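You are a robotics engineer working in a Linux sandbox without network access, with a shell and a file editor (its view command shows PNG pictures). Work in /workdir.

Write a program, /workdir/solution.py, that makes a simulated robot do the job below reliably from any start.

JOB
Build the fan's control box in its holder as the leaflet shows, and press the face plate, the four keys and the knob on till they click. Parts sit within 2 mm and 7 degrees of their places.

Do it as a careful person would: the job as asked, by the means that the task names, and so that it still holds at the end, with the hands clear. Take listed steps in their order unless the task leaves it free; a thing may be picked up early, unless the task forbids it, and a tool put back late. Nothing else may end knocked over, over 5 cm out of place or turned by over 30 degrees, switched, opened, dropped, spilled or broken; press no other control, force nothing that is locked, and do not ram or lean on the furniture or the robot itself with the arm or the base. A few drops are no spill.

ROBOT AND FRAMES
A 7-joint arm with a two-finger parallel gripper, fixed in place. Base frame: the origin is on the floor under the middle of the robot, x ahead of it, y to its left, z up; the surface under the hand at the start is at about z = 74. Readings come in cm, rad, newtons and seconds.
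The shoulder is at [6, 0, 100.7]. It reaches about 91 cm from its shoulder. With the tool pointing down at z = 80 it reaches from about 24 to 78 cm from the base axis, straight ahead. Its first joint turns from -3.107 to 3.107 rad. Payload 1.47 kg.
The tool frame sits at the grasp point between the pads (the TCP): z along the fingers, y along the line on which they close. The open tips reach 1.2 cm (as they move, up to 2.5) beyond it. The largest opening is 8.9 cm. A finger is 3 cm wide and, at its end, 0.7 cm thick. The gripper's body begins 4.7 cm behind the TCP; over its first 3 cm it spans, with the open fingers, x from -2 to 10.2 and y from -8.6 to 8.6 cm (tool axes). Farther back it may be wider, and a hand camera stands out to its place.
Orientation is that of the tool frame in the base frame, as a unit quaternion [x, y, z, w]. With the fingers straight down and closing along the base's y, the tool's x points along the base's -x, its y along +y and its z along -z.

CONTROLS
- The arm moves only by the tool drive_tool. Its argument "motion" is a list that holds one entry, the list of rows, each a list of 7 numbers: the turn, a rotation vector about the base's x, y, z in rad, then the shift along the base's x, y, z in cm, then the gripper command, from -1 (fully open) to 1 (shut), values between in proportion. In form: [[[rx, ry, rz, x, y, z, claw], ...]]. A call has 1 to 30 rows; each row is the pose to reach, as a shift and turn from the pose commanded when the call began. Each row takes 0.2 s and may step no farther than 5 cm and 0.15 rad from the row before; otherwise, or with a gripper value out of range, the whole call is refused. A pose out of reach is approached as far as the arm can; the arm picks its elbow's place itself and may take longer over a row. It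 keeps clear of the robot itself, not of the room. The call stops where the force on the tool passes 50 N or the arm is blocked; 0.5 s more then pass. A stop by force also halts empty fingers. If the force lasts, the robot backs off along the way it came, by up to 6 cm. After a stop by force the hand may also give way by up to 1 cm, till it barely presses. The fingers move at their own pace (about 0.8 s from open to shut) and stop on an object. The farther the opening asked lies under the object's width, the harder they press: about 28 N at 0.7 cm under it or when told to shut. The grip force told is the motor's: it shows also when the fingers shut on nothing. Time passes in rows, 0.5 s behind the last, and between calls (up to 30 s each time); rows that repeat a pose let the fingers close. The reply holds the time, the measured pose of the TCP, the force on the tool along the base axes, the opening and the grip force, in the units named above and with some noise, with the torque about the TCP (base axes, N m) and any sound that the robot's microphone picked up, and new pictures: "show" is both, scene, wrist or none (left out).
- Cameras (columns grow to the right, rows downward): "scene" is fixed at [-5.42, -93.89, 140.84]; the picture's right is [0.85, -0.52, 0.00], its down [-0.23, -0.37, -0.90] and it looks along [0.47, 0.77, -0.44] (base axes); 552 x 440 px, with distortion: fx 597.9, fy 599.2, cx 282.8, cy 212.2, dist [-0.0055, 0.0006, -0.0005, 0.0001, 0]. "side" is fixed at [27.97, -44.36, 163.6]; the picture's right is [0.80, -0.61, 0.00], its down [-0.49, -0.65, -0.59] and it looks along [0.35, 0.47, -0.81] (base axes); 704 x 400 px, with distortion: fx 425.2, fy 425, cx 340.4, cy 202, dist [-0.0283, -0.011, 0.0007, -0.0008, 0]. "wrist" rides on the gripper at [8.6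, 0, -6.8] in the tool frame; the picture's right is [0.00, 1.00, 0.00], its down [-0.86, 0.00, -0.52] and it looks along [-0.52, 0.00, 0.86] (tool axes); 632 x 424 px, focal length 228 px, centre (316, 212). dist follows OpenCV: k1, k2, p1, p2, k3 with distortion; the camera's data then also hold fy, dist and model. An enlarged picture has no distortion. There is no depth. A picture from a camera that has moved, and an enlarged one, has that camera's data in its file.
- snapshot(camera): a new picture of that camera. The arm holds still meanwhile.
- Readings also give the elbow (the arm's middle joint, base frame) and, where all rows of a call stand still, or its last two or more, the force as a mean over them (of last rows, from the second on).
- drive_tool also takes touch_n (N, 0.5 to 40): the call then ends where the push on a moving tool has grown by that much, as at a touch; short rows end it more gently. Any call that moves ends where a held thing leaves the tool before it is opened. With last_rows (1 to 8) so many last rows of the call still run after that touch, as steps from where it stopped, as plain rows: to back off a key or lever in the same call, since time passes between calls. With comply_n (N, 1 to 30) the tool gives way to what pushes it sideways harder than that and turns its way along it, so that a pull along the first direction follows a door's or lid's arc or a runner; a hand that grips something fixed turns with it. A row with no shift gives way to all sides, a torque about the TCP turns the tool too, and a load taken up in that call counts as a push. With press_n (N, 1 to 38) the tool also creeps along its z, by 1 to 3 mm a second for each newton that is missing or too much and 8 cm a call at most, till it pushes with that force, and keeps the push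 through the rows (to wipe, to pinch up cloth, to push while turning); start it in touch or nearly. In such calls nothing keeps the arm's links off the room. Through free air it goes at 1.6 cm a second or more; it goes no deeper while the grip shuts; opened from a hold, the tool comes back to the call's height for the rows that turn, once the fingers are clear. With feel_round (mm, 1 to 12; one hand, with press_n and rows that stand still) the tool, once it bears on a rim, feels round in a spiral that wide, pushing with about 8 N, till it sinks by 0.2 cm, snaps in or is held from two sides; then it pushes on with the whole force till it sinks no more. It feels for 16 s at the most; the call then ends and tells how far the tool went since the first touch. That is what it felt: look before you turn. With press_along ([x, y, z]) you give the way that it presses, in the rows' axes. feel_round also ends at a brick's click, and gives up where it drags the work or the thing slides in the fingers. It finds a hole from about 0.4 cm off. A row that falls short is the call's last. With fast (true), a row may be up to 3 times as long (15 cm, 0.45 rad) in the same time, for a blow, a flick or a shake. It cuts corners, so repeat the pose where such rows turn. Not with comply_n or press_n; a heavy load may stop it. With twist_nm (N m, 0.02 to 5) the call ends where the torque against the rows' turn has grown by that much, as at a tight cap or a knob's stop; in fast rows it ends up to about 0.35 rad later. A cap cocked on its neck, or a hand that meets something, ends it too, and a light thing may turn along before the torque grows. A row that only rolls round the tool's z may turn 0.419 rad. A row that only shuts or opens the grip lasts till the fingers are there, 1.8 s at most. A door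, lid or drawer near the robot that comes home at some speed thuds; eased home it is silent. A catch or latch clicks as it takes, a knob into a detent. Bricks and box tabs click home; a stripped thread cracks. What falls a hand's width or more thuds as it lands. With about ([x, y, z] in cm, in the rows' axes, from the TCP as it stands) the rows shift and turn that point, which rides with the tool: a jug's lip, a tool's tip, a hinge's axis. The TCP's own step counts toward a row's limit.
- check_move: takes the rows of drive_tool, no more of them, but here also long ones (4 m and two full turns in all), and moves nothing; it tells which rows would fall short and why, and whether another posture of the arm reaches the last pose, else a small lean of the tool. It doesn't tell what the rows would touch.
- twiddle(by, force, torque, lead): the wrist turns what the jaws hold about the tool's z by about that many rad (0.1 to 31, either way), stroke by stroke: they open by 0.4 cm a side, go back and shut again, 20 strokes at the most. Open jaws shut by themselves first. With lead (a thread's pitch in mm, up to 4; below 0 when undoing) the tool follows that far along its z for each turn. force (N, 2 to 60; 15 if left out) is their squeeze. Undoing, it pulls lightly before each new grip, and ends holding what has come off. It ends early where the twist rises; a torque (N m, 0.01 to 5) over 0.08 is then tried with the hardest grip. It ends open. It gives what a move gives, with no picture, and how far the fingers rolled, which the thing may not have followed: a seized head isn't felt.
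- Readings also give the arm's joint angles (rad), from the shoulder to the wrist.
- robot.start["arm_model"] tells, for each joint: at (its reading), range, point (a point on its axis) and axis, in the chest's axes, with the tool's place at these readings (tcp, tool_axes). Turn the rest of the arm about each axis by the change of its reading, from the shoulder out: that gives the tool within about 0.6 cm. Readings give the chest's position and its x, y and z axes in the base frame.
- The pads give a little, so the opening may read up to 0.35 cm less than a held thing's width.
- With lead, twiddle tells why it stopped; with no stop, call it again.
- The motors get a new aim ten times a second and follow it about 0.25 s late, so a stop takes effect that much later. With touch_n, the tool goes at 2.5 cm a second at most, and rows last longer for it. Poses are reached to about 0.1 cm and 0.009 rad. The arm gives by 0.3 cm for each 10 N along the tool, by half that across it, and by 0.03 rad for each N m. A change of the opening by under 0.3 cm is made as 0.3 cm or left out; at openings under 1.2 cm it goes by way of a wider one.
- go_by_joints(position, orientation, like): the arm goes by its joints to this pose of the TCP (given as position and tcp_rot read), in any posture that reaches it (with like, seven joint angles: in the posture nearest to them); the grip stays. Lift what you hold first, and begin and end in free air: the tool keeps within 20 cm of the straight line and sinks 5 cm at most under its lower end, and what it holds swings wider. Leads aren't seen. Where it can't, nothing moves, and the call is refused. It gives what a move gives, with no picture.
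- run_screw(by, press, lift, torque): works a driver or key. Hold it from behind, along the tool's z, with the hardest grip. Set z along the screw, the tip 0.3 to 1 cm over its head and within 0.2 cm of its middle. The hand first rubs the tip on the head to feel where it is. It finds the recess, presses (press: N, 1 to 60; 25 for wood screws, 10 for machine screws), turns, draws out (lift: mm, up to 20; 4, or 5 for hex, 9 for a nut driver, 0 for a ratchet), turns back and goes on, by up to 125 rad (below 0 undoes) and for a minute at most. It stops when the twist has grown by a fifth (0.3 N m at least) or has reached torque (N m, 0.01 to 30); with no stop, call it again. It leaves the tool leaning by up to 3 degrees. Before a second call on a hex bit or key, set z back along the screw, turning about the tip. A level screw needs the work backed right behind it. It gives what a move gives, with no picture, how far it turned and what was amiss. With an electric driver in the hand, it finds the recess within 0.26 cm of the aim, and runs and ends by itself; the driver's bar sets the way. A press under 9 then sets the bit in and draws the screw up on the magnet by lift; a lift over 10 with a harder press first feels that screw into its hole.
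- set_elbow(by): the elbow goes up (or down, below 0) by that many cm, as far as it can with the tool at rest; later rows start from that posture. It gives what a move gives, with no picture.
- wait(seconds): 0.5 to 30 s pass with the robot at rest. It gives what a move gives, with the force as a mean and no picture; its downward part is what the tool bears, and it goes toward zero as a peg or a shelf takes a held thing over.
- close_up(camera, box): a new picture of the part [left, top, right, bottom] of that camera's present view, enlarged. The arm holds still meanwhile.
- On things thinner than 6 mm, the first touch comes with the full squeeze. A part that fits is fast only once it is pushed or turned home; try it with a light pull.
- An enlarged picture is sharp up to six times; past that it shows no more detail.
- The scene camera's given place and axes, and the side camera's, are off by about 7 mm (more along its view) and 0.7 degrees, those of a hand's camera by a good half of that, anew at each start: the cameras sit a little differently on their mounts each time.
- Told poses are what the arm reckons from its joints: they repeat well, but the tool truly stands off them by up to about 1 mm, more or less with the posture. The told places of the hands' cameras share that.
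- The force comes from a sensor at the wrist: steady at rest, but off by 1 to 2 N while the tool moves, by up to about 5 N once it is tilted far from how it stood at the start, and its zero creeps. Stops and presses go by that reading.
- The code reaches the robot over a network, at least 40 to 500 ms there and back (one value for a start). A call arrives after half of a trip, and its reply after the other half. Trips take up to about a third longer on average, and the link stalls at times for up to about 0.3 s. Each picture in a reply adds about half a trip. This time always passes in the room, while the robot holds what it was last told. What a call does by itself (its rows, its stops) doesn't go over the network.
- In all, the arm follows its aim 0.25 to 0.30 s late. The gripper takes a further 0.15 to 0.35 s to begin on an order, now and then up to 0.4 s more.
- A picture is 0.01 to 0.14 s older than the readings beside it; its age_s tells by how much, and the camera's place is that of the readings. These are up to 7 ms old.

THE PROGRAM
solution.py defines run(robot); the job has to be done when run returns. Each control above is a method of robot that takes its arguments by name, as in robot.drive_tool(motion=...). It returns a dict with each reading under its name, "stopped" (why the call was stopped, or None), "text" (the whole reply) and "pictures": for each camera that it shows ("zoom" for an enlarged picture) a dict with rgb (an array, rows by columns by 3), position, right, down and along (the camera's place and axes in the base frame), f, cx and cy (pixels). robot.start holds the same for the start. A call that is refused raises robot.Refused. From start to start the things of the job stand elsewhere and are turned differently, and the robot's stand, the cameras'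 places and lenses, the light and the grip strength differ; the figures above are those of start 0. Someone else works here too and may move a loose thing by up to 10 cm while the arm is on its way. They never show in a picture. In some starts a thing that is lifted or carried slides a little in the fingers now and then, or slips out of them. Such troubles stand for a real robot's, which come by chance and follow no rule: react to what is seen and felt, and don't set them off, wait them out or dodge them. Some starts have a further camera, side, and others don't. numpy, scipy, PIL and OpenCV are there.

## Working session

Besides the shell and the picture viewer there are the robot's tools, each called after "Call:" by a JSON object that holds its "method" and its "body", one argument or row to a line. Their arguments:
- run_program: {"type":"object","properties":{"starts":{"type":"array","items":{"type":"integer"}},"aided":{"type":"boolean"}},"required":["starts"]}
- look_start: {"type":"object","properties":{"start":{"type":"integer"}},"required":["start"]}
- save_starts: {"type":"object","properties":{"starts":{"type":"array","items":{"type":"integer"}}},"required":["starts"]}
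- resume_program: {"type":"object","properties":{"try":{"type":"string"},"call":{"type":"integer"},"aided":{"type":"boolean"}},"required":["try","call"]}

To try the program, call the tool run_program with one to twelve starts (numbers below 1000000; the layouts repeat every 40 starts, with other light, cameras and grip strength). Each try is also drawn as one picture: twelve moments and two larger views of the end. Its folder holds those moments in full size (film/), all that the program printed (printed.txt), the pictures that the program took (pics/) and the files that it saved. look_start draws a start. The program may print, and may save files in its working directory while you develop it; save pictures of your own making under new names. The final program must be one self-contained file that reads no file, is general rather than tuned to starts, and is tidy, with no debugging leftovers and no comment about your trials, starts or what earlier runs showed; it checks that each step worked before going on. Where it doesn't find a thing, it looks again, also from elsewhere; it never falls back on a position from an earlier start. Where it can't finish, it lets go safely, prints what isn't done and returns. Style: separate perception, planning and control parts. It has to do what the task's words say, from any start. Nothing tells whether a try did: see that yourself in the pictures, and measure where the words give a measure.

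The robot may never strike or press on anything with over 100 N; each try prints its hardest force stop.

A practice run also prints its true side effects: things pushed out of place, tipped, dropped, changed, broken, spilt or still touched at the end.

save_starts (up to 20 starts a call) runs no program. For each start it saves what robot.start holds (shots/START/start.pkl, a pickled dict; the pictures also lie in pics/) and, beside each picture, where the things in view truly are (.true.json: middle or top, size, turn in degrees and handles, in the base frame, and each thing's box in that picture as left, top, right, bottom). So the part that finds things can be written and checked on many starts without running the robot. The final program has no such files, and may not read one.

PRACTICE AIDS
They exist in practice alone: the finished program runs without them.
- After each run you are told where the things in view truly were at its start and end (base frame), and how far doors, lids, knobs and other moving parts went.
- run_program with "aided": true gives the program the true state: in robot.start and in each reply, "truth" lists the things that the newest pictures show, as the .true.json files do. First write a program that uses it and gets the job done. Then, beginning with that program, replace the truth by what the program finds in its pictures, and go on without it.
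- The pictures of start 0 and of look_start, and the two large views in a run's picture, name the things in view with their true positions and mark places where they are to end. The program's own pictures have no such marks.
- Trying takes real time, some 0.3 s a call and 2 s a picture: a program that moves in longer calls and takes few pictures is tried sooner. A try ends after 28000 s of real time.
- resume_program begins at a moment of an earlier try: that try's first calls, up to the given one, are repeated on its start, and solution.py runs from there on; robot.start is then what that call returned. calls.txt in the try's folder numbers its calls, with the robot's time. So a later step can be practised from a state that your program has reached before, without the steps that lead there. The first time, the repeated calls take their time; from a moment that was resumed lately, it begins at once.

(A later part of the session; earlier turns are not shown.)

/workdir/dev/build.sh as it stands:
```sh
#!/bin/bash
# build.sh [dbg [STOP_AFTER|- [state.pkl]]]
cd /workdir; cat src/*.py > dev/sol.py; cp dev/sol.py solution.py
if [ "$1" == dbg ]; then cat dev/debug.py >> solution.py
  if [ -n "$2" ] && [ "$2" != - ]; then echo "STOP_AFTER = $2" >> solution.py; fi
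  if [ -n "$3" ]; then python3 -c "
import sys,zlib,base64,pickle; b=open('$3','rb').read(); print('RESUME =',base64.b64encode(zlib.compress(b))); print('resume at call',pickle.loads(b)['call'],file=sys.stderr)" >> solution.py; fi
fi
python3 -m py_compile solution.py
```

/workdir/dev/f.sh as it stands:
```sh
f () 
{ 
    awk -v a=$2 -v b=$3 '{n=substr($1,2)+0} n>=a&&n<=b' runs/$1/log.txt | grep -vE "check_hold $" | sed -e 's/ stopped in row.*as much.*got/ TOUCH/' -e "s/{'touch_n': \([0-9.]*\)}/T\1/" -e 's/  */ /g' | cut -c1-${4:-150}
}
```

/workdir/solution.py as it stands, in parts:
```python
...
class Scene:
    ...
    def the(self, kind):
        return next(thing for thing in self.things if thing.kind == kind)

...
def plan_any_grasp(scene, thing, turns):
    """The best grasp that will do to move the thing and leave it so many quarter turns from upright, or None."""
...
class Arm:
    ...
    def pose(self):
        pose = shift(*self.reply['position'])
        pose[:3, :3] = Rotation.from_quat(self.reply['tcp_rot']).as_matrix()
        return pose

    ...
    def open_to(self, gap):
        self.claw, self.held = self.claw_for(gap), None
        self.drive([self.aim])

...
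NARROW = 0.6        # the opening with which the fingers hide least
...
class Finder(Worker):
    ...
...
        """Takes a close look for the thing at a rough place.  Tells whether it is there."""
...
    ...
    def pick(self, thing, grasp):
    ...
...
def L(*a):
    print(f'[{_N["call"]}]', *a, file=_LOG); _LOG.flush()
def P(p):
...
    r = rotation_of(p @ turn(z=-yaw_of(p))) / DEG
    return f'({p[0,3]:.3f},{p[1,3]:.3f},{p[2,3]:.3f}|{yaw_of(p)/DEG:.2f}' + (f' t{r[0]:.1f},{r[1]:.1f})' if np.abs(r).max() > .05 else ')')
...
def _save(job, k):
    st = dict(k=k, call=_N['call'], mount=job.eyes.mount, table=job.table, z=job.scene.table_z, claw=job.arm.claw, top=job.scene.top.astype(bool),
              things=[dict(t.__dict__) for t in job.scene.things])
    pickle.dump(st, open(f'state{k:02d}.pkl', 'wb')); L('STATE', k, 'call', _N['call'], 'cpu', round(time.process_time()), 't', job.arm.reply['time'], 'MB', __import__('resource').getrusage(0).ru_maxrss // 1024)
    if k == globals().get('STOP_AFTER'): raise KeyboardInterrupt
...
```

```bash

    def inspect(self, thing, guess, span=1.0, fallen=False):
        """Takes a close look for the thing at a rough place.  Tells whether it is there."""
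        shape = thing.shape
        thing.pose, thing.exact, thing.racked = guess, False, False
        try:
            view = self.look_at(thing, span + 0.7 + fallen)
            fits = []
            for face in [UP, *TUMBLES.get(thing.kind, [])] if fallen else [UP]:
                heights = self.scene.rest_heights(thing) if face is UP else [self.scene.table_z]
                guesses = [pose for height in heights
                           for pose in turned_guesses(thing, shape.laid(face, thing.centre, height, yaw_of(guess)))]
                fits.append(recognise(thing, guesses, view, self.scene.hiding(thing), span))
            fits = [fit for fit in fits if fit.strength > 0.25 and colour_fits(thing, fit.pose, view, self.table)]
            fits.sort(key=lambda fit: -fit.strength)
            if fits:
                fit, thing.pose = fits[0], fits[0].pose
                if fallen or fit.support < (0.78 if self.scene.touching(thing) else 0.65):
                    fit = self.second_look(thing, view, fits[:3])
                if fit and fit.support > 0.5 and fit.strength > 0.5 and self.scene.possible(thing, fit.pose):
                    thing.pose, thing.exact = fit.pose, True
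        finally:
            thing.pose = thing.pose if thing.exact else None
        return thing.exact

    def find(self, thing, survey, guesses, **options):
        for guess in guesses:
            with suppress(Setback):
                if self.inspect(thing, guess, **options):
                    survey.claim(thing.shape, thing.pose)
                    return True
        return False

    def find_racks(self, survey):
        """Finds the two racks, and the contacts and the rail that stand in one of them."""
        rack, spare = Thing('contact rack', 'rack'), Thing('spare rack', 'rack')
        places = [pose for _, pose in survey.patches('rack', 1.3, 19, 2.8, 2)]
        metal = survey.layer('orange', 2.0) + survey.layer('yellow', 2.0)
        places.sort(key=lambda pose: -metal[survey.footprint(rack.shape, pose, 0)].mean())
        for thing, guess in zip((rack, spare), places):
            self.scene.things.append(thing)
            if not self.inspect(thing, guess, 1.5):
                thing.pose = guess
            survey.claim(thing.shape, thing.pose, 0.6)
        if rack.pose is None:
            raise Stuck('the rack of the contacts was not found')
        copper = survey.layer('orange', 2.0) - survey.layer('yellow', 2.0)
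        if (copper * apply(inv(rack.pose), survey.grid)[..., 0])[survey.footprint(rack.shape, rack.pose, 0)].sum() > 0:
            rack.pose = rack.pose @ turn(z=np.pi)
        for kind, tint, x in [('contact', 'orange', x) for x in RACK_CONTACT_X] + [('rail', 'yellow', RACK_RAIL_X)]:
            self.scene.things.append(Thing(kind, tint, rack.pose @ shift(x, 0, RACK_FLOOR), exact=True, racked=True))

    def take_stock(self, parts):
        """Finds the leaflet, the holder, the racks and the parts."""
        self.arm.unwind(home(self.arm.pose))
        self.arm.open_to(NARROW)
        views = self.overview()
        self.table = table_colour(views)
        survey = Survey(views, self.table, self.scene.table_z)
        leaflet = Thing('leaflet', 'paper', survey.leaflet())
        self.scene.things.append(leaflet)
        holder = next(filter(None, map(self.calibrate, survey.candidates(Thing('holder', 'wood')))), None)
        if holder is None:
            raise Stuck('the holder was not found')
        self.scene.things.append(holder)
        for view in views:
            view.mount = self.eyes.mount
        leaflet.pose = Survey(views, self.table, self.scene.table_z).leaflet()
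        survey = Survey(views, self.table, self.scene.table_z, leaflet.pose)
        self.scene.top = survey.top
        survey.claim(holder.shape, holder.pose, 0.0)
        self.find_racks(survey)
        for thing in sorted(parts, key=lambda thing: -np.prod(thing.shape.size[:2])):
            self.scene.things.append(thing)
            self.find(thing, survey, survey.candidates(thing))
        block, bar = Thing('block', 'wood'), self.scene.the('bar')
        self.scene.things.append(block)
        if bar.exact and bar.shape.bottom(bar.pose) > self.scene.table_z + 0.6:
            block.pose = block.shape.laid(UP, bar.centre, self.scene.table_z, yaw_of(bar.pose))
        else:
            self.find(block, survey, survey.candidates(block))

    def search(self, views, near):
        """Checks the loose things near a point, and looks for those that are missing, in wide pictures."""
        for thing in self.scene.loose():
            if thing.pose is not None and not thing.racked and np.linalg.norm((thing.centre - near)[:2]) < 14 + thing.radius:
                if assess(thing.shape, thing.pose, views, self.scene.hiding(thing)).strength < 0.55:
                    self.inspect(thing, thing.pose)
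        survey = Survey(views, self.table, self.scene.table_z, self.scene.the('leaflet').pose)
        table = survey.free.copy()
        missing = [thing for thing in self.scene.loose() if thing.pose is None]
        for among_others, thing in product((False, True), sorted(missing, key=lambda thing: -thing.radius)):
            if thing.pose is None:
                survey.free = table.copy()
                for other in self.scene.standing():
                    if not among_others or other.tint == thing.tint:
                        survey.claim(other.shape, other.pose, 0.1)
                self.find(thing, survey, survey.fallen(thing, near), span=1.4, fallen=True)


class Handler(Finder):
    """Picks parts up and sets them down."""

    def __init__(self, robot):
        super().__init__(robot)
        self.grasp = None       # how the load is held

    def look_over(self, thing, goal):
        """Two pictures of the thing with the hand turned as for the grasp.  Tells whether it is still there."""
        tips = apply(goal, hand_shape(round(self.arm.gap, 1)).body)[:, 2].min()
        top = thing.corners[:, 2].max()
        high = shift(z=max(self.scene.table_z + CRUISE, top + 2) - tips) @ goal
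        ahead = (apply(inv(goal), thing.corners)[:, 0].max() - 1.5) * goal[:3, 0]
        offset = (goal[:3, 3] + ahead - apply(high, CAMERA_IN_TOOL[:3, 3])) * (1, 1, 0)
        choices = [shift(*(share * offset)) @ high for share in (1, 0.7, 0.4, -0.5)]
        self.travel(next((pose for pose in choices if reachable(pose) and self.scene.hand_room(pose, self.arm.gap) > 0.5),
                         high))
        others = self.scene.hiding(thing)
        above = self.eyes.zoom(thing.corners, 0.8)
        rough = scan(thing.visible, [thing.pose], [above], 0.2 if thing.racked else 0.35, others, 0.05)[0]
        fit = refine(thing.visible, rough, [above], FLAT, others)
        if fit.support < 0.45:
            return False
        thing.pose = fit.pose
        self.travel(lifted(goal, top + 0.6 - tips))
        fit = pinpoint(thing, [above, self.eyes.zoom(thing.corners, 0.8)], others, self.scene.rest_heights(thing))
        thing.pose = fit.pose
        return fit.support > 0.4

    def lower_round(self, thing, grasp):
        """Brings the open fingers down round the thing.  Tells whether they got there."""
        goal = thing.pose @ grasp.tool
        self.arm.move(lifted(goal, self.arm.pose[2, 3] - goal[2, 3]))
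        shut, opened = (apply(goal, hand_shape(round(gap, 1)).body)[:, 2].min() for gap in (grasp.width, self.arm.gap))
        if shut > self.scene.table_z + 0.12:
            return not self.arm.feel_to(goal, 3) or self.arm.pose[2, 3] < goal[2, 3] + 0.25
        # A flat thing leaves no room for error, so the table is felt for.
        if self.arm.feel_to(lifted(goal, 0.5), 3):
            return False
        if self.arm.feel_to(lifted(goal, -0.6), 2, 0.1):
            self.arm.move(lifted(self.arm.pose, opened - shut + 0.04))
        return abs(self.arm.pose[2, 3] - goal[2, 3]) < 0.3

    def pick(self, thing, grasp):
        self.arm.open_to(grasp.opening)
        reached = self.look_over(thing, thing.pose @ grasp.tool) and self.lower_round(thing, grasp)
        if reached:
            self.arm.shut()
        if not reached or not 0.6 * thing.shape.size.min() < self.arm.gap < grasp.width + 0.3:
            self.arm.open_to(grasp.opening)
            self.arm.move(lifted(self.arm.pose, 3), step=1.5)
            thing.pose = None
            raise Setback(f'the {thing.name} is not where it was')
        view = self.eyes.zoom(thing.corners, 0.8)
        around = [(shape, inv(view.tool) @ pose) for shape, pose in self.scene.hiding(thing)]
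        expected = squared_up(thing, inv(view.tool) @ thing.pose, inv(grasp.tool))
        self.hold = refine(thing.visible, expected, [view.in_hand()], GRIPPED, around).pose
        thing.racked = False
        self.load, self.grasp, self.arm.held = thing, grasp, self.arm.gap
        self.arm.rise(1.2, 0.4)

    def check_hold(self, view):
        """Follows a slide of the load in the fingers."""
        shape = self.load.shape
        hold = follow_slide(shape, self.hold, view).pose
        if np.abs(apply(hold, shape.corners) - apply(self.hold, shape.corners)).max() > 0.12:
            self.hold = hold

    def release(self, spare):
        self.load.pose = self.load.right_way_up(self.arm.pose @ self.hold)
        self.load = None
        self.arm.open_to(self.arm.gap + spare)

    def set_down(self, near, suits=None):
        """Stands the load on free table near a point, if possible in a pose that suits what comes next."""
        thing, grasp = self.load, self.grasp
        spots = list(islice(plan_set_down(self.scene, thing, self.hold, grasp, near), 20 if suits else 1))
        if not spots:
            raise Stuck(f'there is no room to put the {thing.name} down')
        spot = next((spot for spot in spots if suits and suits(*self.scene.supposing(thing, thing.right_way_up(spot)))),
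                    spots[0])
        self.travel(shift(z=2.0) @ spot @ inv(self.hold))
        self.check_hold(self.eyes.zoom(apply(self.arm.pose @ self.hold, thing.shape.corners), 1.5))
        self.arm.move(shift(z=2.0) @ spot @ inv(self.hold))
        self.arm.feel_to(shift(z=-0.8) @ spot @ inv(self.hold), 2, 0.12)
        self.release(1.2)
        thing.pose = resting(thing.pose, thing.shape, [self.scene.table_z])
        self.arm.move(lifted(self.arm.pose, 3), step=1.0)
        if not grasp.flush:
            self.inspect(thing, thing.pose, fallen=tuple(face_of(spot)) != tuple(UP) or slant_of(spot) > 10 * DEG)

    def rake(self, thing, stroke):
        """Draws a long part nearer with the fingers behind it."""
        self.arm.open_to(RAKE_GAP)
        self.travel(stroke[0])
        self.arm.feel_to(stroke[1], 8, 0.4)
        guess = shift(*(self.arm.pose[:3, 3] - stroke[0][:3, 3])) @ thing.pose
        self.arm.move(shift(*(0.1 * (stroke[0] - stroke[1])[:3, 3])) @ self.arm.pose)
        self.arm.rise(3)
        self.inspect(thing, guess, 1.8, tilt_of(guess) > 30 * DEG)

    def rearrange(self, thing, step):
        """Rights a part, or moves it or what is in its way, so that it can be grasped for its step."""
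        now = turns_left(thing, face_of(thing.pose))
        for turns in range(now + 1):
            if grasp := plan_any_grasp(self.scene, thing, turns):
                self.pick(thing, grasp)
                self.set_down(thing.centre, lambda scene, moved: plan_any_grasp(scene, moved, turns - 1) if turns
                              else plan_grasp(scene, moved, step))
                return
        for other in self.scene.loose():
            if other is thing or other.pose is None or other.racked or np.linalg.norm(other.centre - thing.centre) > 16:
                continue
            grasp = plan_any_grasp(self.scene, other, turns_left(other, face_of(other.pose)))
            if grasp and plan_any_grasp(self.scene.supposing(other, None)[0], thing, now):
                self.pick(other, grasp)
                self.set_down(other.centre + 15 * unit(other.centre - thing.centre))
                return
        if thing.radius < 3 or not (stroke := plan_rake(self.scene, thing)):
            raise Stuck(f'the {thing.name} cannot be grasped where it lies')
        self.rake(thing, stroke)


class Builder(Handler):
    """Puts the parts into the box."""

    def seat(self, step):
        return self.scene.the(step.base).pose @ step.seat

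    def sight(self, step):
        """A picture of the load and of its seat, from which its hold is checked."""
        self.load.pose = self.arm.pose @ self.hold
        view = self.eyes.zoom(np.concatenate([self.load.corners, apply(self.seat(step), self.load.shape.corners)]), 2.5)
        self.check_hold(view)
        self.load.pose = self.arm.pose @ self.hold
        return view

    def locate_base(self, step, view):
        base = self.scene.the(step.base)
        others = [(other.shape, other.pose) for other in self.scene.standing(base) if other.built_in or other is self.load]
        rough = scan(base.shape, [base.pose], [view], 0.25, others, 0.04)[0]
        base.pose = refine(base.shape, rough, [view], FLAT, others, 0.1).pose

    def insert(self, step):
        """Lines the load up over its seat and lets it down into it by feel."""
        thing, across = self.load, self.scene.the(step.base).pose[:3, 1]

        def goal(height):
            return shift(z=height) @ self.seat(step) @ turn(z=self.grasp.seat_turn) @ inv(self.hold)

        high = goal(self.scene.table_z + CRUISE + 0.5 - self.seat(step)[2, 3])
        beyond = across @ (self.arm.pose - high)[:3, 3] > 0 and reachable(shift(*(7 * across)) @ high)
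        self.travel(shift(*((7 if beyond else -7) * across)) @ high)
        view = self.sight(step)
        if step.kind == 'plate':    # it will hide the case
            self.locate_base(step, view)
        self.travel(goal(step.entry + 0.6))
        for attempt in range(3):
            view = self.sight(step)
            if step.kind != 'plate' or attempt:
                self.locate_base(step, view)
            points = apply(self.hold, thing.shape.corners)
            for _ in range(2):
                self.arm.move(goal(step.entry + 0.3))
                if np.abs(apply(self.arm.pose, points) - apply(goal(0), points))[:, :2].max() < 0.07:
                    break
            self.arm.feel_to(goal(-0.35), 6, 0.15)
            if self.arm.pose[2, 3] - goal(0)[2, 3] < (step.entry + 0.2 if step.kind == 'knob' else 0.35):
                self.release(0.6)
                self.arm.rise(step.entry + 3)
                return
            self.arm.move(goal(step.entry + 0.6), step=1.0)
        raise Setback(f'the {thing.name} does not go in')

    def press(self, step, thing):
        """Presses a part with the shut fingers, harder and harder, till it clicks."""
        self.arm.shut()
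        spot, yaw = ((-0.6, 2.1), 0) if step.kind == 'plate' else ((0, 0), -np.pi / 2)
        goal = self.seat(step) @ shift(*spot, thing.shape.size[2] + tip_reach(0)) @ turn(z=yaw) @ TOOL_DOWN
        self.travel(shift(z=1.4 if step.kind == 'knob' else 0.8) @ goal)
        heard = self.arm.snaps
        for force in (12, 24, 34, 40):
            # The arm gives outward under a push from below, so the stroke leans inward.
            self.arm.feel_to(shift(*(-3.2 * (UP + 0.1 * outward(goal[:3, 3])))) @ goal, force, 0.15)
            self.arm.move(shift(z=0.5) @ goal, step=1.5)
            if self.arm.snaps > heard:
                self.arm.rise(3)
                return
        raise Stuck(f'the {thing.name} did not click')

    def in_seat(self, thing, slack):
        """Whether a picture shows the thing where it should be, or up to slack above that."""
        for from_above in (False, True):
            view = self.look_at(thing, 1.5) if from_above else self.eyes.zoom(thing.corners, 1.5)
            if sits_at(thing, view, self.scene.hiding(thing), slack):
                return True
        return False

    def advance(self, step, parts):
        """Does the next thing towards a step.  Tells whether the step is done."""
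        thing, grasp = next(((thing, grasp) for thing in parts if (grasp := plan_grasp(self.scene, thing, step))),
                            (parts[0], None))
        if grasp is None:
            self.rearrange(thing, step)
            return False
        self.pick(thing, grasp)
        heard = self.arm.snaps
        try:
            self.insert(step)
        except Slipped:
            if np.linalg.norm(((self.arm.pose @ self.hold) - self.seat(step))[:2, 3]) > 0.5:
                raise
            self.load = None
        thing.pose = self.seat(step) @ turn(z=grasp.seat_turn)
        loose = step.snaps and self.arm.snaps == heard
        if not self.in_seat(thing, step.entry if loose else 0.0):
            thing.pose = None
            raise Setback(f'the {thing.name} is not in its place')
        thing.built_in = True
        if loose:
            self.press(step, thing)
        return True

    def build_in(self, step):
        """Does one step of the leaflet; after a setback it looks round and tries again."""
        parts = [thing for thing in self.scene.loose() if (thing.kind, thing.tint) == (step.kind, step.tint)]
        upset, trouble = None, 'it took too many tries'
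        for _ in range(12):
            try:
                if self.load:
                    self.set_down(self.arm.pose[:3, 3])
                if upset is not None:
                    self.arm.open_to(NARROW)
                    self.search(self.views_round(upset), upset)
                if all(thing.pose is None for thing in parts):
                    self.arm.open_to(NARROW)
                    self.search(self.overview(), self.seat(step)[:3, 3] if upset is None else upset)
                upset, known = None, [thing for thing in parts if thing.pose is not None]
                if not known:
                    raise Stuck(f'the {parts[0].name} was not found')
                if self.advance(step, known):
                    return
            except Setback as setback:
                upset, trouble = self.arm.pose[:3, 3] if upset is None else upset, str(setback)
                if self.load and not self.arm.held:
                    self.load.pose, self.load = None, None
        raise Stuck(trouble)

    def withdraw(self):
        """Puts down whatever is held and takes the hand away."""
        if self.load:
            self.set_down(self.arm.pose[:3, 3])
        self.follow_route(home(self.arm.pose))


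def run(robot):
    builder, steps = Builder(robot), leaflet_steps()
    try:
        builder.take_stock([Thing(step.kind, step.tint) for step in steps if step.kind not in RACKED])
        while steps:
            builder.build_in(steps[0])
            steps.pop(0)
    except (Stuck, Setback, robot.Refused) as trouble:
        print(f'Stopped, as {trouble}.  Not built in:', ', '.join(Thing(step.kind, step.tint).name for step in steps))
    with suppress(Stuck, Setback, robot.Refused):
        builder.withdraw()
''')
sub('src/35', '''    """Level fits of the thing to one picture, best first, from guesses that are good to within span."""
    poses = scan(thing.shape, guesses, [view], span, others)[:4]
    fits = [refine(thing.shape, pose, [view], FLAT, others, 0.2) for pose in poses]
    return sorted(fits, key=lambda fit: -fit.strength)
''','''    """The best level fit of the thing to one picture, from guesses that are good to within span."""
    poses = scan(thing.shape, guesses, [view], span, others)[:4]
    return max((refine(thing.shape, pose, [view], FLAT, others, 0.2) for pose in poses), key=lambda fit: fit.strength)
''',
'''class Eyes:''','''def sits_at(thing, view, others, slack):
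    """Whether the picture shows the thing at its pose, or up to slack above that."""
    poses = [shift(z=height) @ thing.pose for height in np.arange(0, slack + 0.1, 0.1)]
    rough = scan(thing.shape, poses, [view], 0.2, others, 0.04)[0]
    return refine(thing.shape, rough, [view], LEVEL, others, 0.1).support > 0.4


class Eyes:''')

# debug hooks
sub('dev/debug.py',
"for _n in [n for n, f in vars(Job).items() if callable(f) and n not in _QUIET and not isinstance(f, staticmethod)]: _wrap(Job, _n)",
"for _c in (Worker, Finder, Handler, Builder):\n    for _n in [n for n, f in vars(_c).items() if callable(f) and n not in _QUIET and not isinstance(f, staticmethod)]: _wrap(_c, _n)",
"_QUIET = ('__init__', 'travel', 'bulk', 'survey')", "_QUIET = ('__init__', 'travel', 'follow_route', 'seat', 'sight', 'check_hold', 'locate_base', 'look_at', 'advance', 'release')",
'''                print('SKIP', a[0].kind, e)
                if s.load: s.arm.rise(3); s.load.pose = None; s.set_down(Grasp(None, s.arm.gap, s.arm.gap + 1))
''','''                print('SKIP', a[0].kind, e)
                if s.load: s.set_down(s.arm.pose[:3, 3])
                _save(s, _STEPS.index(_key(a[0])) + 1)
''',
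"_save(s, name == 'build_in' and s.steps.index(a[0]) + 1 or 0)", "_save(s, name == 'build_in' and _STEPS.index(_key(a[0])) + 1 or 0)",
"def _save(job, k):", "def _key(step): return (step.kind, step.tint, round(step.seat[0, 3], 2))\n_STEPS = [_key(s) for s in leaflet_steps()]\ndef _save(job, k):",
"z=job.scene.table_z, claw=job.arm.claw,", "z=job.scene.table_z, claw=job.arm.claw, top=job.scene.top.astype(bool),",
"        def take_stock(job):\n", "        def take_stock(job, parts):\n            job.scene.top = st.get('top', np.ones((len(Survey.XS), len(Survey.YS))))\n",
'''        Job.take_stock = take_stock
        bi = Job.build_in
        Job.build_in = lambda job, step: bi(job, step) if job.steps.index(step) >= st['k'] else None
''','''            if 'EXPERIMENT' in globals(): EXPERIMENT(job); raise KeyboardInterrupt
        Builder.take_stock = take_stock
        bi = Builder.build_in
        Builder.build_in = lambda job, step: bi(job, step) if _STEPS.index(_key(step)) >= st['k'] else None
''',
"Step.__eq__ = lambda a, b: a is b\n", "",
"    if _FITS[-1]['caller'] != 'recognise':", "    if _FITS[-1]['caller'] not in ('recognise', 'recognise_leaning', '<genexpr>', '<listcomp>', 'sight_holder', 'fingers'):",
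"def _kind(shape):\n    return next((k for k, s in SHAPES.items() if s is shape), 'hand')", "def _kind(shape):\n    return next((k for k, s in [*SHAPES.items(), *RACKED.items()] if s is shape), 'hand')",
"    if isinstance(a, Grasp): return f'grasp{P(a.tool @ inv(TOOL_DOWN))} w{a.width:.1f} o{a.opening:.1f}'",
"    if isinstance(a, Fit): return f'fit#{next(f[\"n\"] for f in _FITS[::-1] if f[\"pose\"] is a.pose)} {P(a.pose)} s{a.support:.2f}/{a.strength:.2f}'\n    if isinstance(a, Grasp): return f'grasp{P(a.tool @ inv(TOOL_DOWN))} w{a.width:.1f} o{a.opening:.1f}' + ('' if isinstance(a.up, tuple) else f' up{np.round(a.up, 1)} {a.flush}')",
'''            if n == 'drive_tool':
''','''            if n == 'go_by_joints': L('   UNWOUND', r['joint angles'])
            if n == 'drive_tool':
                if 'out of reach' in r['text']: L('   SHORT', r['joint angles'], [l for l in r['text'].splitlines() if 'out of reach' in l][0][:200])
''',
'''    r = rotation_of(p @ turn(z=-yaw_of(p))) / DEG
''','''    if abs(p[2, 2]) < 0.75 or p[2, 2] < 0: return f'({p[0,3]:.2f},{p[1,3]:.2f},{p[2,3]:.2f}| up{np.round(p[2,:3], 2)} z{np.round(p[:3,2], 2)})'
    r = rotation_of(p @ turn(z=-yaw_of(p))) / DEG
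''')
E
dev/build.sh dbg && cat > dev/tplan2.py <<'E'
from tplan import *
np.set_printoptions(suppress=True,precision=2,linewidth=200)
def lean_of(p): return np.arctan2(p[2,0],-p[2,2])/DEG
for kind,face in (('stem',Y),('lamp',Y),('contact',Y),('contact',X),('rail',Y),('key',-UP),('key',X),('key',Y),('knob',-UP),('timer',Y),('plate',-UP)):
  for yaw in (0,100,200,290):
    sc=Scene(74); sc.top=np.ones((len(Survey.XS),len(Survey.YS)))
    sc.things=[Thing('holder','wood',place(61,8,74,-np.pi/2),True)]
    t=Thing(kind,'black',SHAPES[kind].laid(face,(52,-15),74,yaw*DEG),True); sc.things.append(t)
    out=[]; t0=time.time()
    for it in range(4):
        now=turns_left(t,face_of(t.pose))
        if now==0: break
        g=next((g for turns in range(now+1) if (g:=plan_any_grasp(sc,t,turns))),None)
        if not g: out.append('NONE'); break
        turns=turns_left(t,g.up)
        spots=list(islice(plan_set_down(sc,t,inv(g.tool),g,t.centre),20))
        if not spots: out.append('NOSPOT'); break
        sp=next((s for s in spots if turns==0 or plan_any_grasp(*sc.supposing(t,s),turns-1)),spots[0])
        pts=apply(inv(g.tool),pad_contacts(t,g.tool[:3,1])); bite=np.minimum(1.47-abs(pts[:,0]),tip_reach(g.width)-.13-pts[:,2]).max()
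        out.append(f'w{g.width:.1f} lean {lean_of(t.pose@g.tool):.0f}->{lean_of(sp@g.tool):.0f} bite{bite:.2f} tw{wrist_twist(t.pose@g.tool)/DEG:.0f},{wrist_twist(sp@g.tool)/DEG:.0f} t{turns}')
        t.pose=t.right_way_up(sp)
    print(kind,face,yaw,' | '.join(out),f'{time.time()-t0:.0f}s',flush=True)
E
cd dev && timeout 550 python3 tplan2.py
```

```text
stem [0. 1. 0.] 0 w1.0 lean 55->-35 bite0.52 tw75,10 t0 0s
stem [0. 1. 0.] 100 w1.0 lean 55->-35 bite0.52 tw30,10 t0 0s
stem [0. 1. 0.] 200 w1.0 lean 55->-35 bite0.52 tw54,10 t0 0s
stem [0. 1. 0.] 290 w1.0 lean 55->-35 bite0.52 tw40,10 t0 0s
lamp [0. 1. 0.] 0 w0.9 lean 55->-35 bite0.13 tw110,10 t0 0s
lamp [0. 1. 0.] 100 w0.9 lean 0->0 bite0.28 tw28,49 t1 | w0.9 lean 55->-35 bite0.13 tw132,10 t0 0s
lamp [0. 1. 0.] 200 w0.9 lean 55->-35 bite0.13 tw54,10 t0 0s
lamp [0. 1. 0.] 290 w0.9 lean 55->-35 bite0.13 tw39,10 t0 0s
contact [0. 1. 0.] 0 w1.2 lean 55->-35 bite0.18 tw110,10 t0 0s
contact [0. 1. 0.] 100 w1.2 lean 0->0 bite0.31 tw28,50 t1 | w1.2 lean 55->-35 bite0.18 tw132,10 t0 2s
contact [0. 1. 0.] 200 w1.2 lean 55->-35 bite0.18 tw54,10 t0 0s
contact [0. 1. 0.] 290 w1.2 lean 55->-35 bite0.18 tw40,10 t0 0s
contact [1. 0. 0.] 0 w0.5 lean 55->-35 bite0.59 tw19,10 t0 0s
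contact [1. 0. 0.] 100 w0.5 lean 55->-35 bite0.59 tw120,10 t0 0s
contact [1. 0. 0.] 200 w0.5 lean -30->60 bite0.50 tw37,11 t0 0s
contact [1. 0. 0.] 290 w0.5 lean 55->-35 bite0.59 tw54,10 t0 0s
rail [0. 1. 0.] 0 w2.3 lean -30->60 bite0.10 tw17,11 t1 | w0.4 lean 55->-35 bite1.08 tw83,10 t0 0s
rail [0. 1. 0.] 100 w2.3 lean -30->60 bite0.10 tw58,11 t1 | w0.4 lean 55->-35 bite1.08 tw103,10 t0 0s
rail [0. 1. 0.] 200 w2.3 lean -30->60 bite0.10 tw35,11 t1 | w0.4 lean 55->-35 bite1.08 tw103,10 t0 0s
rail [0. 1. 0.] 290 w2.3 lean -30->60 bite0.10 tw48,11 t1 | w0.4 lean 55->-35 bite1.08 tw83,10 t0 0s
key [-0. -0. -1.] 0 w2.0 lean 55->-35 bite0.83 tw74,10 t1 | w2.0 lean 55->-35 bite0.77 tw10,10 t0 1s
key [-0. -0. -1.] 100 w2.0 lean 55->-35 bite0.83 tw29,10 t1 | w2.0 lean 55->-35 bite0.77 tw10,10 t0 1s
key [-0. -0. -1.] 200 w2.0 lean 55->-35 bite0.83 tw54,10 t1 | w2.0 lean 55->-35 bite0.77 tw10,10 t0 1s
key [-0. -0. -1.] 290 w2.0 lean 55->-35 bite0.83 tw39,10 t1 | w2.0 lean 55->-35 bite0.77 tw10,10 t0 1s
key [1. 0. 0.] 0 w2.6 lean 55->-35 bite0.60 tw19,10 t0 0s
key [1. 0. 0.] 100 w2.6 lean 55->-35 bite0.60 tw120,10 t0 0s
key [1. 0. 0.] 200 w2.6 lean -30->60 bite0.83 tw37,10 t0 0s
key [1. 0. 0.] 290 w2.6 lean 55->-35 bite0.60 tw54,10 t0 0s
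key [0. 1. 0.] 0 w2.0 lean 55->-35 bite0.77 tw111,10 t0 0s
key [0. 1. 0.] 100 w2.0 lean -30->60 bite0.85 tw27,10 t0 0s
key [0. 1. 0.] 200 w2.0 lean 55->-35 bite0.77 tw54,10 t0 0s
key [0. 1. 0.] 290 w2.0 lean 55->-35 bite0.77 tw40,10 t0 0s
knob [-0. -0. -1.] 0 w3.1 lean 60->-30 bite0.42 tw3,5 t1 | w3.1 lean 55->-35 bite0.40 tw5,5 t0 1s
knob [-0. -0. -1.] 100 w3.1 lean 60->-30 bite0.42 tw2,10 t1 | w3.1 lean 55->-35 bite0.53 tw10,10 t0 1s
knob [-0. -0. -1.] 200 w3.1 lean 60->-30 bite0.42 tw7,5 t1 | w3.1 lean 55->-35 bite0.57 tw5,5 t0 1s
knob [-0. -0. -1.] 290 w3.1 lean 60->-30 bite0.42 tw7,5 t1 | w3.1 lean 55->-35 bite0.57 tw5,5 t0 1s
timer [0. 1. 0.] 0 w4.4 lean 55->-35 bite1.18 tw109,10 t0 0s
timer [0. 1. 0.] 100 w4.4 lean -30->60 bite0.82 tw27,10 t0 0s
timer [0. 1. 0.] 200 w4.4 lean 55->-35 bite1.18 tw53,10 t0 0s
timer [0. 1. 0.] 290 w4.4 lean 55->-35 bite1.18 tw39,10 t0 0s
plate [-0. -0. -1.] 0 w5.8 lean 55->-35 bite0.99 tw19,10 t1 | w5.8 lean 55->-35 bite0.83 tw10,10 t0 1s
plate [-0. -0. -1.] 100 w5.8 lean 55->-35 bite0.99 tw64,10 t1 | w5.8 lean 55->-35 bite0.83 tw10,10 t0 1s
plate [-0. -0. -1.] 200 w5.8 lean 55->-35 bite0.99 tw39,10 t1 | w5.8 lean 55->-35 bite0.83 tw10,10 t0 1s
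plate [-0. -0. -1.] 290 w5.8 lean 55->-35 bite0.99 tw54,10 t1 | w5.8 lean 55->-35 bite0.83 tw10,10 t0 1s
```

```bash
cd /workdir; cat > dev/exp1.py <<'E'

def lay(job, t, want):
    global turns_left
    keep = turns_left
    turns_left = lambda thing, up: 0 if want(up) else 1
    try: g = plan_any_grasp(job.scene, t, 0)
    finally: turns_left = keep
    if g is None: L('NO GRASP', t.name); return False
    job.pick(t, g); job.set_down(t.centre); return True
def EXPERIMENT(job):
    sc = job.scene
    side = lambda up: abs(up[2]) < 0.1
    for kind, wants in (('stem', [side]), ('lamp', [side]), ('contact', [lambda u: abs(u[1]) > .9]), ('rail', [lambda u: abs(u[0]) > .9, lambda u: abs(u[1]) > .9]),
                        ('key', [lambda u: abs(u[0]) > .9, lambda u: u[2] < -.9]), ('knob', [side, lambda u: u[2] < -.9]), ('timer', [side])):
        t = sc.the(kind)
        try:
            for w in wants:
                if not lay(job, t, w): break
                job.arm.open_to(NARROW); was = t.pose.copy()
                job.inspect(t, t.pose, 1.4, True)
                L('EXP', t.name, P(was), t.pose is not None and P(t.pose))
                t.pose, t.exact = was, True
        except (Setback, Stuck) as e:
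            L('EXP FAIL', t.name, e)
            if job.load: job.arm.open_to(4); job.load = None
    _save(job, 0)
E
dev/build.sh dbg - runs/021_start2/state00.pkl; cat dev/exp1.py >> solution.py
```

```text
resume at call 67
```

Call:
{"method": "resume_program", "body": {
  "try": "021_start2",
  "call": 67,
  "aided": true
}}

```text
start 2: the program ran to its end; ended at 492 s after 159 calls; force stops 0; side effects: none; picture: runs/024_start2/film.png
truly, at the start (base frame, cm): cream switch case middle [45.7, 29.5, 74.8], turned -172.0 degrees; black key stem middle [66.5, 27.5, 76.0], turned 46.0 degrees; black key stem middle [54.1, -19.2, 76.0], turned 97.0 degrees; black key stem middle [66.3, 11.3, 76.0], turned -113.0 degrees; black key stem middle [46.6, 4.7, 76.0], turned -166.0 degrees; orange pilot lamp middle [64.5, -2.5, 75.7], turned -135.0 degrees; steel latch bar middle [73.2, 8.0, 74.2], turned -98.0 degrees; copper speed contact middle [58.5, -4.0, 75.5], turned -90.0 degrees; copper speed contact middle [58.5, -7.0, 75.5], turned -90.0 degrees; copper speed contact middle [58.5, -10.0, 75.5], turned -90.0 degrees; brass contact rail middle [58.5, -17.3, 75.5], turned -90.0 degrees; clockwork timer middle [41.0, 3.1, 76.1], turned -32.0 degrees; grey face plate middle [60.1, 47.9, 74.8], turned 92.0 degrees; red push key middle [49.0, 0.4, 74.7], turned 76.0 degrees; white push key middle [64.1, -14.3, 74.7], turned 20.0 degrees; yellow push key middle [55.2, -26.7, 74.7], turned -60.0 degrees
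truly, at the end (base frame, cm): cream switch case middle [45.7, 29.5, 74.8], turned -172.0 degrees; black key stem middle [66.5, 27.5, 76.0], turned 46.0 degrees; black key stem middle [54.1, -19.2, 76.0], turned 97.0 degrees; black key stem middle [66.3, 11.3, 76.0], turned -113.0 degrees; black key stem middle [47.1, 8.7, 74.5], turned 0.0 degrees; orange pilot lamp middle [64.5, -2.5, 75.7], turned -135.0 degrees; steel latch bar middle [73.2, 8.0, 74.2], turned -98.0 degrees; copper speed contact middle [58.5, -4.0, 75.5], turned -90.0 degrees; copper speed contact middle [58.5, -7.0, 75.5], turned -90.0 degrees; copper speed contact middle [58.5, -10.0, 75.5], turned -90.0 degrees; brass contact rail middle [65.2, -21.4, 78.4], turned -122.0 degrees; clockwork timer middle [43.2, -5.7, 76.2], turned 168.0 degrees; grey face plate middle [60.1, 47.9, 74.8], turned 92.0 degrees; red push key middle [49.0, 0.4, 74.7], turned 76.0 degrees; white push key middle [64.1, -14.3, 74.7], turned 20.0 degrees; yellow push key middle [55.2, -26.7, 74.7], turned -60.0 degrees
```

```bash
cd /workdir; . dev/f.sh; f 024_start2 0 400 170 | grep -vE "drive 1 |drive 3 |follow_slide|pinpoint|look_over|lower_round" | cut -c1-190 | head -120
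```

```text
[68] pick stem grasp(0.00,2.51,2.93| up[-0.87 0. 0.5 ] z[0. 0.87 0.5 ]) w1.0 o2.4 up[0. 1. 0.] True
[73] drive 6 T5 [45.98, 7.14, 81.31] F [3.2, -1.9, -0.2] gap 2.4 
[76] drive 17 T3 [46.11, 7.17, 76.98] F [3.5, -1.3, 0.0] gap 2.4 
[78] fit#3 pick stem v[78] (1.30,-0.03,-3.64| up[-0. 0.87 0.5 ] z[-0.87 -0. 0.5 ]) s0.96/0.95
[79] set_down 
[82] drive 11 T5 [47.15, 9.76, 78.99] F [1.8, -0.4, -0.1] gap 0.99 
[83] TRUTH black key stem off(tool) [-0.03 -0.02 -0. ] yaw 0.0 tilt 90
[85] drive 25 T2 [47.12, 9.67, 77.05] F [2.0, -0.5, 0.4] gap 0.99 TOUCH
[88] inspect stem (47.08,6.71,74.54| up[0. 1. 0.] z[-0. -1. 0.]) 1.4 True
[90] fit#7 recognise stem (47.091,7.498,74.045|179.95) s0.63/0.55
[90] fit#10 recognise stem (47.07,10.63,74.54| up[ 0. 1. -0.] z[ 0. -1. -0.]) s1.00/1.00
[90] second_look stem 
[92] fit#14 second_look stem v[90, 92] (47.07,10.64,74.55| up[ 0. 1. -0.] z[ 0. -1. -0.]) s0.91/0.95
[92] fit#15 second_look stem v[90, 92] (47.089,7.499,74.049|179.92) s0.18/0.36
[92] = second_look fit#14 (47.07,10.64,74.55| up[ 0. 1. -0.] z[ 0. -1. -0.]) s0.91/0.95
[92] = inspect True
[92] EXP stem (47.08,6.71,74.54| up[-0. 1. -0.] z[ 0. 1. -0.]) (47.07,10.64,74.55| up[ 0. 1. -0.] z[ 0. -1. -0.])
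[92] pick lamp grasp(1.138,-1.971,2.994|120.00 t26.0,15.0) w0.9 o2.3 up[ 0.5 -0.9 0. ] True
[97] ! pick Setback the lamp is not where it was
[97] EXP FAIL lamp the lamp is not where it was
[97] pick contact grasp(0.000,2.568,3.263|-90.00 t-35.0,-0.0) w1.2 o2.6 up[0. 1. 0.] True
[102] ! pick Setback the contact is not where it was
[102] EXP FAIL contact the contact is not where it was
[102] pick rail grasp(6.366,0.000,3.543|180.00 t0.0,35.0) w0.4 o1.8 up[1. 0. 0.] True
[107] drive 9 T5 [58.47, -23.81, 80.31] F [-1.3, -1.1, 0.3] gap 1.8 
[110] drive 10 T3 [58.63, -23.92, 77.96] F [-1.2, -0.8, 0.3] gap 1.8 
[112] fit#31 pick rail v[112] (3.181,0.019,-6.515|-179.97 t-0.0,34.8) s0.53/0.47
[113] set_down 
[115] drive 16 T5 [63.13, -20.31, 86.78] F [2.0, -1.9, -0.5] gap 0.4 
[116] TRUTH brass contact rail off(tool) [-0.2 -0.05 0.14] yaw -175.0 tilt 90
[118] drive 26 T2 [63.19, -20.33, 85.0] F [1.8, -2.0, 0.4] gap 0.4 TOUCH
[121] inspect rail (66.26,-22.08,78.44| up[-1. 0. -0.] z[ 0.87 -0.5 -0. ]) 1.4 True
[123] fit#36 recognise rail (66.196,-22.233,74.045|148.00) s0.51/0.42
[123] fit#39 recognise rail (66.01,-21.86,74.24| up[-0. 1. -0.] z[-0.53 -0.85 -0. ]) s0.41/0.25
[123] = inspect False
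[123] EXP rail (66.26,-22.08,78.44| up[ 1. 0. -0.] z[-0.87 0.5 -0. ]) False
[123] NO GRASP rail
[123] pick blue key grasp(-2.16,0.00,3.00| up[-0.84 0. 0.55] z[-0.84 0. 0.55]) w2.6 o4.0 up[-1. 0. 0.] True
[126] unwind
[128] UNWOUND [0.419, -0.253, 0.019, 2.21, 0.002, 1.185, 0.0]
[130] drive 11 T5 [46.37, 18.2, 78.74] F [-1.4, -1.8, -0.4] gap 4.0 
[133] drive 7 T3 [46.34, 18.03, 77.23] F [-1.3, -2.0, -0.1] gap 4.0 
[134] drive 14 T2 [46.31, 18.03, 76.5] F [-1.8, -2.0, 0.8] gap 4.0 TOUCH
[137] fit#45 pick key v[137] (1.12,0.01,-3.40| up[-0.83 -0. 0.55] z[-0.83 0. 0.55]) s0.74/0.74
[138] set_down 
[140] drive 15 T5 [47.58, 22.1, 79.26] F [1.4, -0.1, 0.4] gap 2.6 
[143] drive 26 T2 [47.49, 22.2, 77.42] F [1.6, -0.8, 0.9] gap 2.6 TOUCH
[146] inspect blue key (45.05,20.81,75.05| up[-1. 0. 0.] z[0.87 0.5 0. ]) 1.4 True
[148] fit#48 recognise blue key (45.442,20.959,74.045|30.38) s0.60/0.59
[148] fit#52 recognise blue key (45.42,21.00,75.53| up[-0. 0. -1.] z[-0. -0. -1.]) s0.47/0.47
[148] fit#58 recognise blue key (44.98,20.74,75.35| up[-0. 1. 0.] z[0.87 0.49 0. ]) s0.71/0.71
[148] fit#60 recognise blue key (44.98,20.72,75.05| up[1. 0. 0.] z[0.86 0.52 0. ]) s0.89/0.89
[148] second_look blue key 
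[150] fit#64 second_look key v[148, 150] (44.96,20.71,75.08| up[1. 0. 0.] z[0.86 0.51 0. ]) s0.77/0.83
[150] fit#75 second_look key v[148, 150] (45.01,20.74,75.34| up[-0. 1. -0.] z[ 0.85 0.52 -0. ]) s0.17/0.40
[150] fit#86 second_look key v[148, 150] (45.424,20.985,74.052|30.44) s0.38/0.42
[150] = second_look fit#70 (44.98,20.72,75.14| up[1. 0.01 0.02] z[0.86 0.52 0.02]) s0.91/0.92
[150] = inspect True
[150] EXP blue key (45.05,20.81,75.05| up[-1. 0. 0.] z[0.87 0.5 0. ]) (44.98,20.72,75.14| up[1. 0.01 0.02] z[0.86 0.52 0.02])
[150] NO GRASP blue key
[150] pick knob grasp(-1.52,0.00,2.66| up[-0.87 0. 0.5 ] z[-0.87 0. 0.5 ]) w3.1 o4.5 up[-1. 0. 0.] True
[155] drive 11 T5 [67.4, 33.64, 78.7] F [0.8, -2.2, -0.2] gap 4.51 
[158] drive 7 T3 [67.37, 33.68, 77.28] F [0.3, -2.3, -0.1] gap 4.51 
[159] drive 14 T2 [67.36, 33.64, 76.53] F [0.1, -2.3, 0.2] gap 4.51 TOUCH
[162] fit#100 pick knob v[162] (1.43,0.01,-2.59| up[-0.87 -0. 0.5 ] z[-0.87 -0. 0.5 ]) s0.89/0.88
[163] set_down 
[165] drive 16 T5 [60.94, 32.48, 79.11] F [0.5, -0.3, 0.5] gap 3.19 
[168] drive 26 T2 [60.97, 32.51, 77.19] F [0.4, -0.7, 0.5] gap 3.19 TOUCH
[171] inspect knob (58.78,33.76,75.59| up[ 1. -0. 0.] z[-0.87 0.5 0. ]) 1.4 True
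[173] fit#103 recognise knob (58.517,33.054,74.045|-43.09) s0.35/0.25
[173] fit#104 recognise knob (58.84,33.99,75.55| up[-0. 0. -1.] z[-0. 0. -1.]) s0.28/0.24
[173] fit#106 recognise knob (58.64,33.65,75.59| up[-0. 1. 0.] z[ 0.87 -0.5 0. ]) s0.58/0.57
[173] second_look knob 
[175] fit#109 second_look knob v[173, 175] (58.64,33.65,75.62| up[0. 1. 0.] z[ 0.87 -0.5 0. ]) s0.60/0.58
[175] = second_look fit#119 (58.46,33.75,76.15| up[0.48 0.87 0.01] z[ 0.87 -0.5 0.01]) s0.65/0.69
[175] = inspect True
[175] EXP knob (58.78,33.76,75.59| up[-1. -0. -0.] z[ 0.87 -0.5 -0. ]) (58.46,33.75,76.15| up[0.48 0.87 0.01] z[ 0.87 -0.5 0.01])
[175] pick knob grasp(-1.22,0.00,-1.52| up[-0.57 0. -0.82] z[-0.57 0. -0.82]) w3.1 o4.5 up[-0. -0. -1.] True
[180] drive 8 T5 [57.47, 34.51, 80.41] F [2.1, -1.9, 0.1] gap 4.49 
[183] drive 13 T3 [57.2, 34.53, 77.09] F [1.3, -2.2, -0.4] gap 4.49 
[185] fit#123 pick knob v[185] (0.11,0.01,-1.92| up[-0.57 0. -0.82] z[-0.57 -0. -0.82]) s0.77/0.75
[186] set_down 
[189] drive 11 T5 [58.8, 34.47, 79.16] F [1.9, -0.8, 0.0] gap 3.19 
[192] drive 26 T2 [58.96, 34.31, 77.22] F [2.0, -0.8, 0.4] gap 3.19 TOUCH
[195] inspect knob (59.458,33.417,75.545|119.85) 1.4 True
[197] fit#126 recognise knob (59.809,33.283,74.045|-52.06) s0.29/0.28
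[197] fit#127 recognise knob (59.74,32.94,75.55| up[ 0. -0. -1.] z[ 0. -0. -1.]) s0.74/0.71
[197] fit#130 recognise knob (59.78,33.13,75.59| up[0. 1. 0.] z[0.57 0.82 0. ]) s0.26/0.23
[197] second_look knob 
[199] fit#132 second_look knob v[197, 199] (59.73,32.92,75.63| up[ 0. 0. -1.] z[-0. -0. -1.]) s0.61/0.75
[199] fit#143 second_look knob v[197, 199] (59.810,33.282,74.046|-50.64) s0.25/0.24
[199] = second_look fit#134 (59.74,32.93,75.79| up[ 0. 0.02 -1. ] z[-0.01 -0.01 -1. ]) s0.90/0.89
[199] = inspect True
[199] EXP knob (59.46,33.42,75.55| up[-0. -0. -1.] z[-0. -0. -1.]) (59.74,32.93,75.79| up[ 0. 0.02 -1. ] z[-0.01 -0.01 -1. ])
[199] pick timer grasp(-0.61,0.35,2.70| up[-0.82 0. 0.57] z[-0.71 0.41 0.57]) w4.4 o5.8 up[-0.9 0.5 0. ] True
[202] unwind
[204] UNWOUND [0.07, -0.253, 0.005, 2.211, 0.002, 1.183, -0.005]
[206] drive 7 T5 [40.37, 3.42, 81.15] F [1.9, -2.2, -0.5] gap 5.76 
[209] drive 15 T3 [40.3, 3.44, 77.27] F [1.6, -1.8, -0.1] gap 5.76 
[210] drive 13 T2 [40.34, 3.51, 76.48] F [1.7, -2.2, 0.4] gap 5.76 TOUCH
[213] fit#157 pick timer v[213] (1.68,0.01,-2.03| up[-0.71 0.41 0.57] z[-0.82 0. 0.57]) s0.65/0.65
[214] set_down 
[216] drive 12 T5 [45.12, -5.14, 79.76] F [1.9, -0.6, -0.2] gap 4.36 
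[217] TRUTH clockwork timer off(tool) [ 0.01 -0.05 0.08] yaw -63.0 tilt 90
[219] drive 26 T2 [45.04, -5.15, 76.97] F [1.9, -0.3, 0.1] gap 4.36 
[222] STOP time: 484.6 | position: [45.21, -5.14, 80.24] | tcp_rot: [0.921, 0.249, -0.291, 0.076] | force: [1.9, 0.0, 1.5] | mean force: [2.25, -0.11, 3.62] | torque: [0.
[222] inspect timer (42.85,-6.43,76.25| up[-1. 0. 0.] z[0.87 0.5 0. ]) 1.4 True
[224] fit#160 recognise timer (43.144,-6.176,74.045|123.88) s0.30/0.24
[224] fit#162 recognise timer (42.77,-7.73,76.25| up[ 0. 1. -0.] z[ 0.21 0.98 -0. ]) s0.70/0.70
[224] second_look timer 
[226] fit#165 second_look timer v[224, 226] (42.78,-7.70,76.23| up[-0. 1. -0.] z[ 0.21 0.98 -0. ]) s0.71/0.73
[226] = second_look fit#165 (42.78,-7.70,76.23| up[-0. 1. -0.] z[ 0.21 0.98 -0. ]) s0.71/0.73
[226] = inspect True
[226] EXP timer (42.85,-6.43,76.25| up[-1. 0. 0.] z[0.87 0.5 0. ]) (42.78,-7.70,76.23| up[-0. 1. -0.] z[ 0.21 0.98 -0. ])
[226] STATE 0 call 226 cpu 21 t 491.9 MB 154
```

```bash
cd /workdir; . dev/f.sh; f 024_start2 92 102 170; f 024_start2 216 222 1200 | sed 's/joint angles.*elbow//' | cut -c1-900; python3 dev/show.py 024 c=4 s=350 10r 14:1r 17 18 39r 60r 106r 127r
```

```text
[92] fit#14 second_look stem v[90, 92] (47.07,10.64,74.55| up[ 0. 1. -0.] z[ 0. -1. -0.]) s0.91/0.95
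[92] fit#15 second_look stem v[90, 92] (47.089,7.499,74.049|179.92) s0.18/0.36
[92] = second_look fit#14 (47.07,10.64,74.55| up[ 0. 1. -0.] z[ 0. -1. -0.]) s0.91/0.95
[92] = inspect True
[92] EXP stem (47.08,6.71,74.54| up[-0. 1. -0.] z[ 0. 1. -0.]) (47.07,10.64,74.55| up[ 0. 1. -0.] z[ 0. -1. -0.])
[92] pick lamp grasp(1.138,-1.971,2.994|120.00 t26.0,15.0) w0.9 o2.3 up[ 0.5 -0.9 0. ] True
[93] drive 1 [47.74, 7.68, 86.32] F [-0.2, -0.8, -0.1] gap 2.29 
[93] look_over lamp (65.821,-4.436,77.040|125.45 t24.4,17.4)
[95] fit#26 look_over lamp v[95] (64.152,-2.932,74.046|5.45) s0.00/0.00
[95] = look_over False
[96] drive 1 [58.74, 5.39, 83.49] F [-0.5, -0.3, 0.1] gap 2.29 
[97] ! pick Setback the lamp is not where it was
[97] EXP FAIL lamp the lamp is not where it was
[97] pick contact grasp(0.000,2.568,3.263|-90.00 t-35.0,-0.0) w1.2 o2.6 up[0. 1. 0.] True
[98] drive 1 [58.75, 5.43, 86.5] F [-0.8, -0.6, 0.0] gap 2.6 
[98] look_over contact (61.079,-4.149,77.689|179.94 t0.0,35.0)
[100] fit#27 look_over contact v[100] (58.311,-4.346,74.426|-90.06) s0.00/0.00
[100] = look_over False
[101] drive 1 [48.89, -4.17, 83.5] F [1.2, -0.2, 0.2] gap 2.6 
[102] ! pick Setback the contact is not where it was
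[102] EXP FAIL contact the contact is not where it was
[102] pick rail grasp(6.366,0.000,3.543|180.00 t0.0,35.0) w0.4 o1.8 up[1. 0. 0.] True
[216] drive 12 T5 [45.12, -5.14, 79.76] F [1.9, -0.6, -0.2] gap 4.36 
[217] TRUTH clockwork timer off(tool) [ 0.01 -0.05 0.08] yaw -63.0 tilt 90
[217] fit#158 follow_slide timer v[217] (1.62,-0.01,-2.04| up[-0.7 0.41 0.58] z[-0.81 0. 0.58]) s0.75/0.75
[217] fit#159 follow_slide timer v[217] (1.62,-0.01,-2.04| up[-0.7 0.41 0.58] z[-0.81 0. 0.58]) s0.75/0.75
[218] drive 3 [45.12, -5.14, 79.77] [0.92, 0.247, -0.293, 0.079] F [1.9, -0.6, -0.1] gap 4.36 
[219] drive 26 T2 [45.04, -5.15, 76.97] F [1.9, -0.3, 0.1] gap 4.36 
[220] drive 1 [45.05, -5.16, 76.88] F [1.9, -0.1, 0.1] gap 5.57 
[222] STOP time: 484.6 | position: [45.21, -5.14, 80.24] | tcp_rot: [0.921, 0.249, -0.291, 0.076] | force: [1.9, 0.0, 1.5] | mean force: [2.25, -0.11, 3.62] | torque: [0.04, 0.19, -0.1] | finger_gap: 0.53 | grip_force: 0.1 | : [22.79, 0.59, 125.29] | joints allow a turn about the tool's z of: [4.363, -3.316] | chest position: [0.01, -0.01, 100.7] | chest axes: [[1.0, 0.0, 0.0], [0.0, 1.0, 0.0], [0.0, 0.0, 1.0]] | stopped in row 1: the held thing left the tool; the commanded pose is now the measured one
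[222] drive 1 [45.21, -5.14, 80.24] F [1.9, 0.0, 1.5] gap 0.53 stopped in row 1: the held thing left the tool; the commanded pose is now the measured one
[222] inspect timer (42.85,-6.43,76.25| up[-1. 0. 0.] z[0.87 0.5 0. ]) 1.4 True
```

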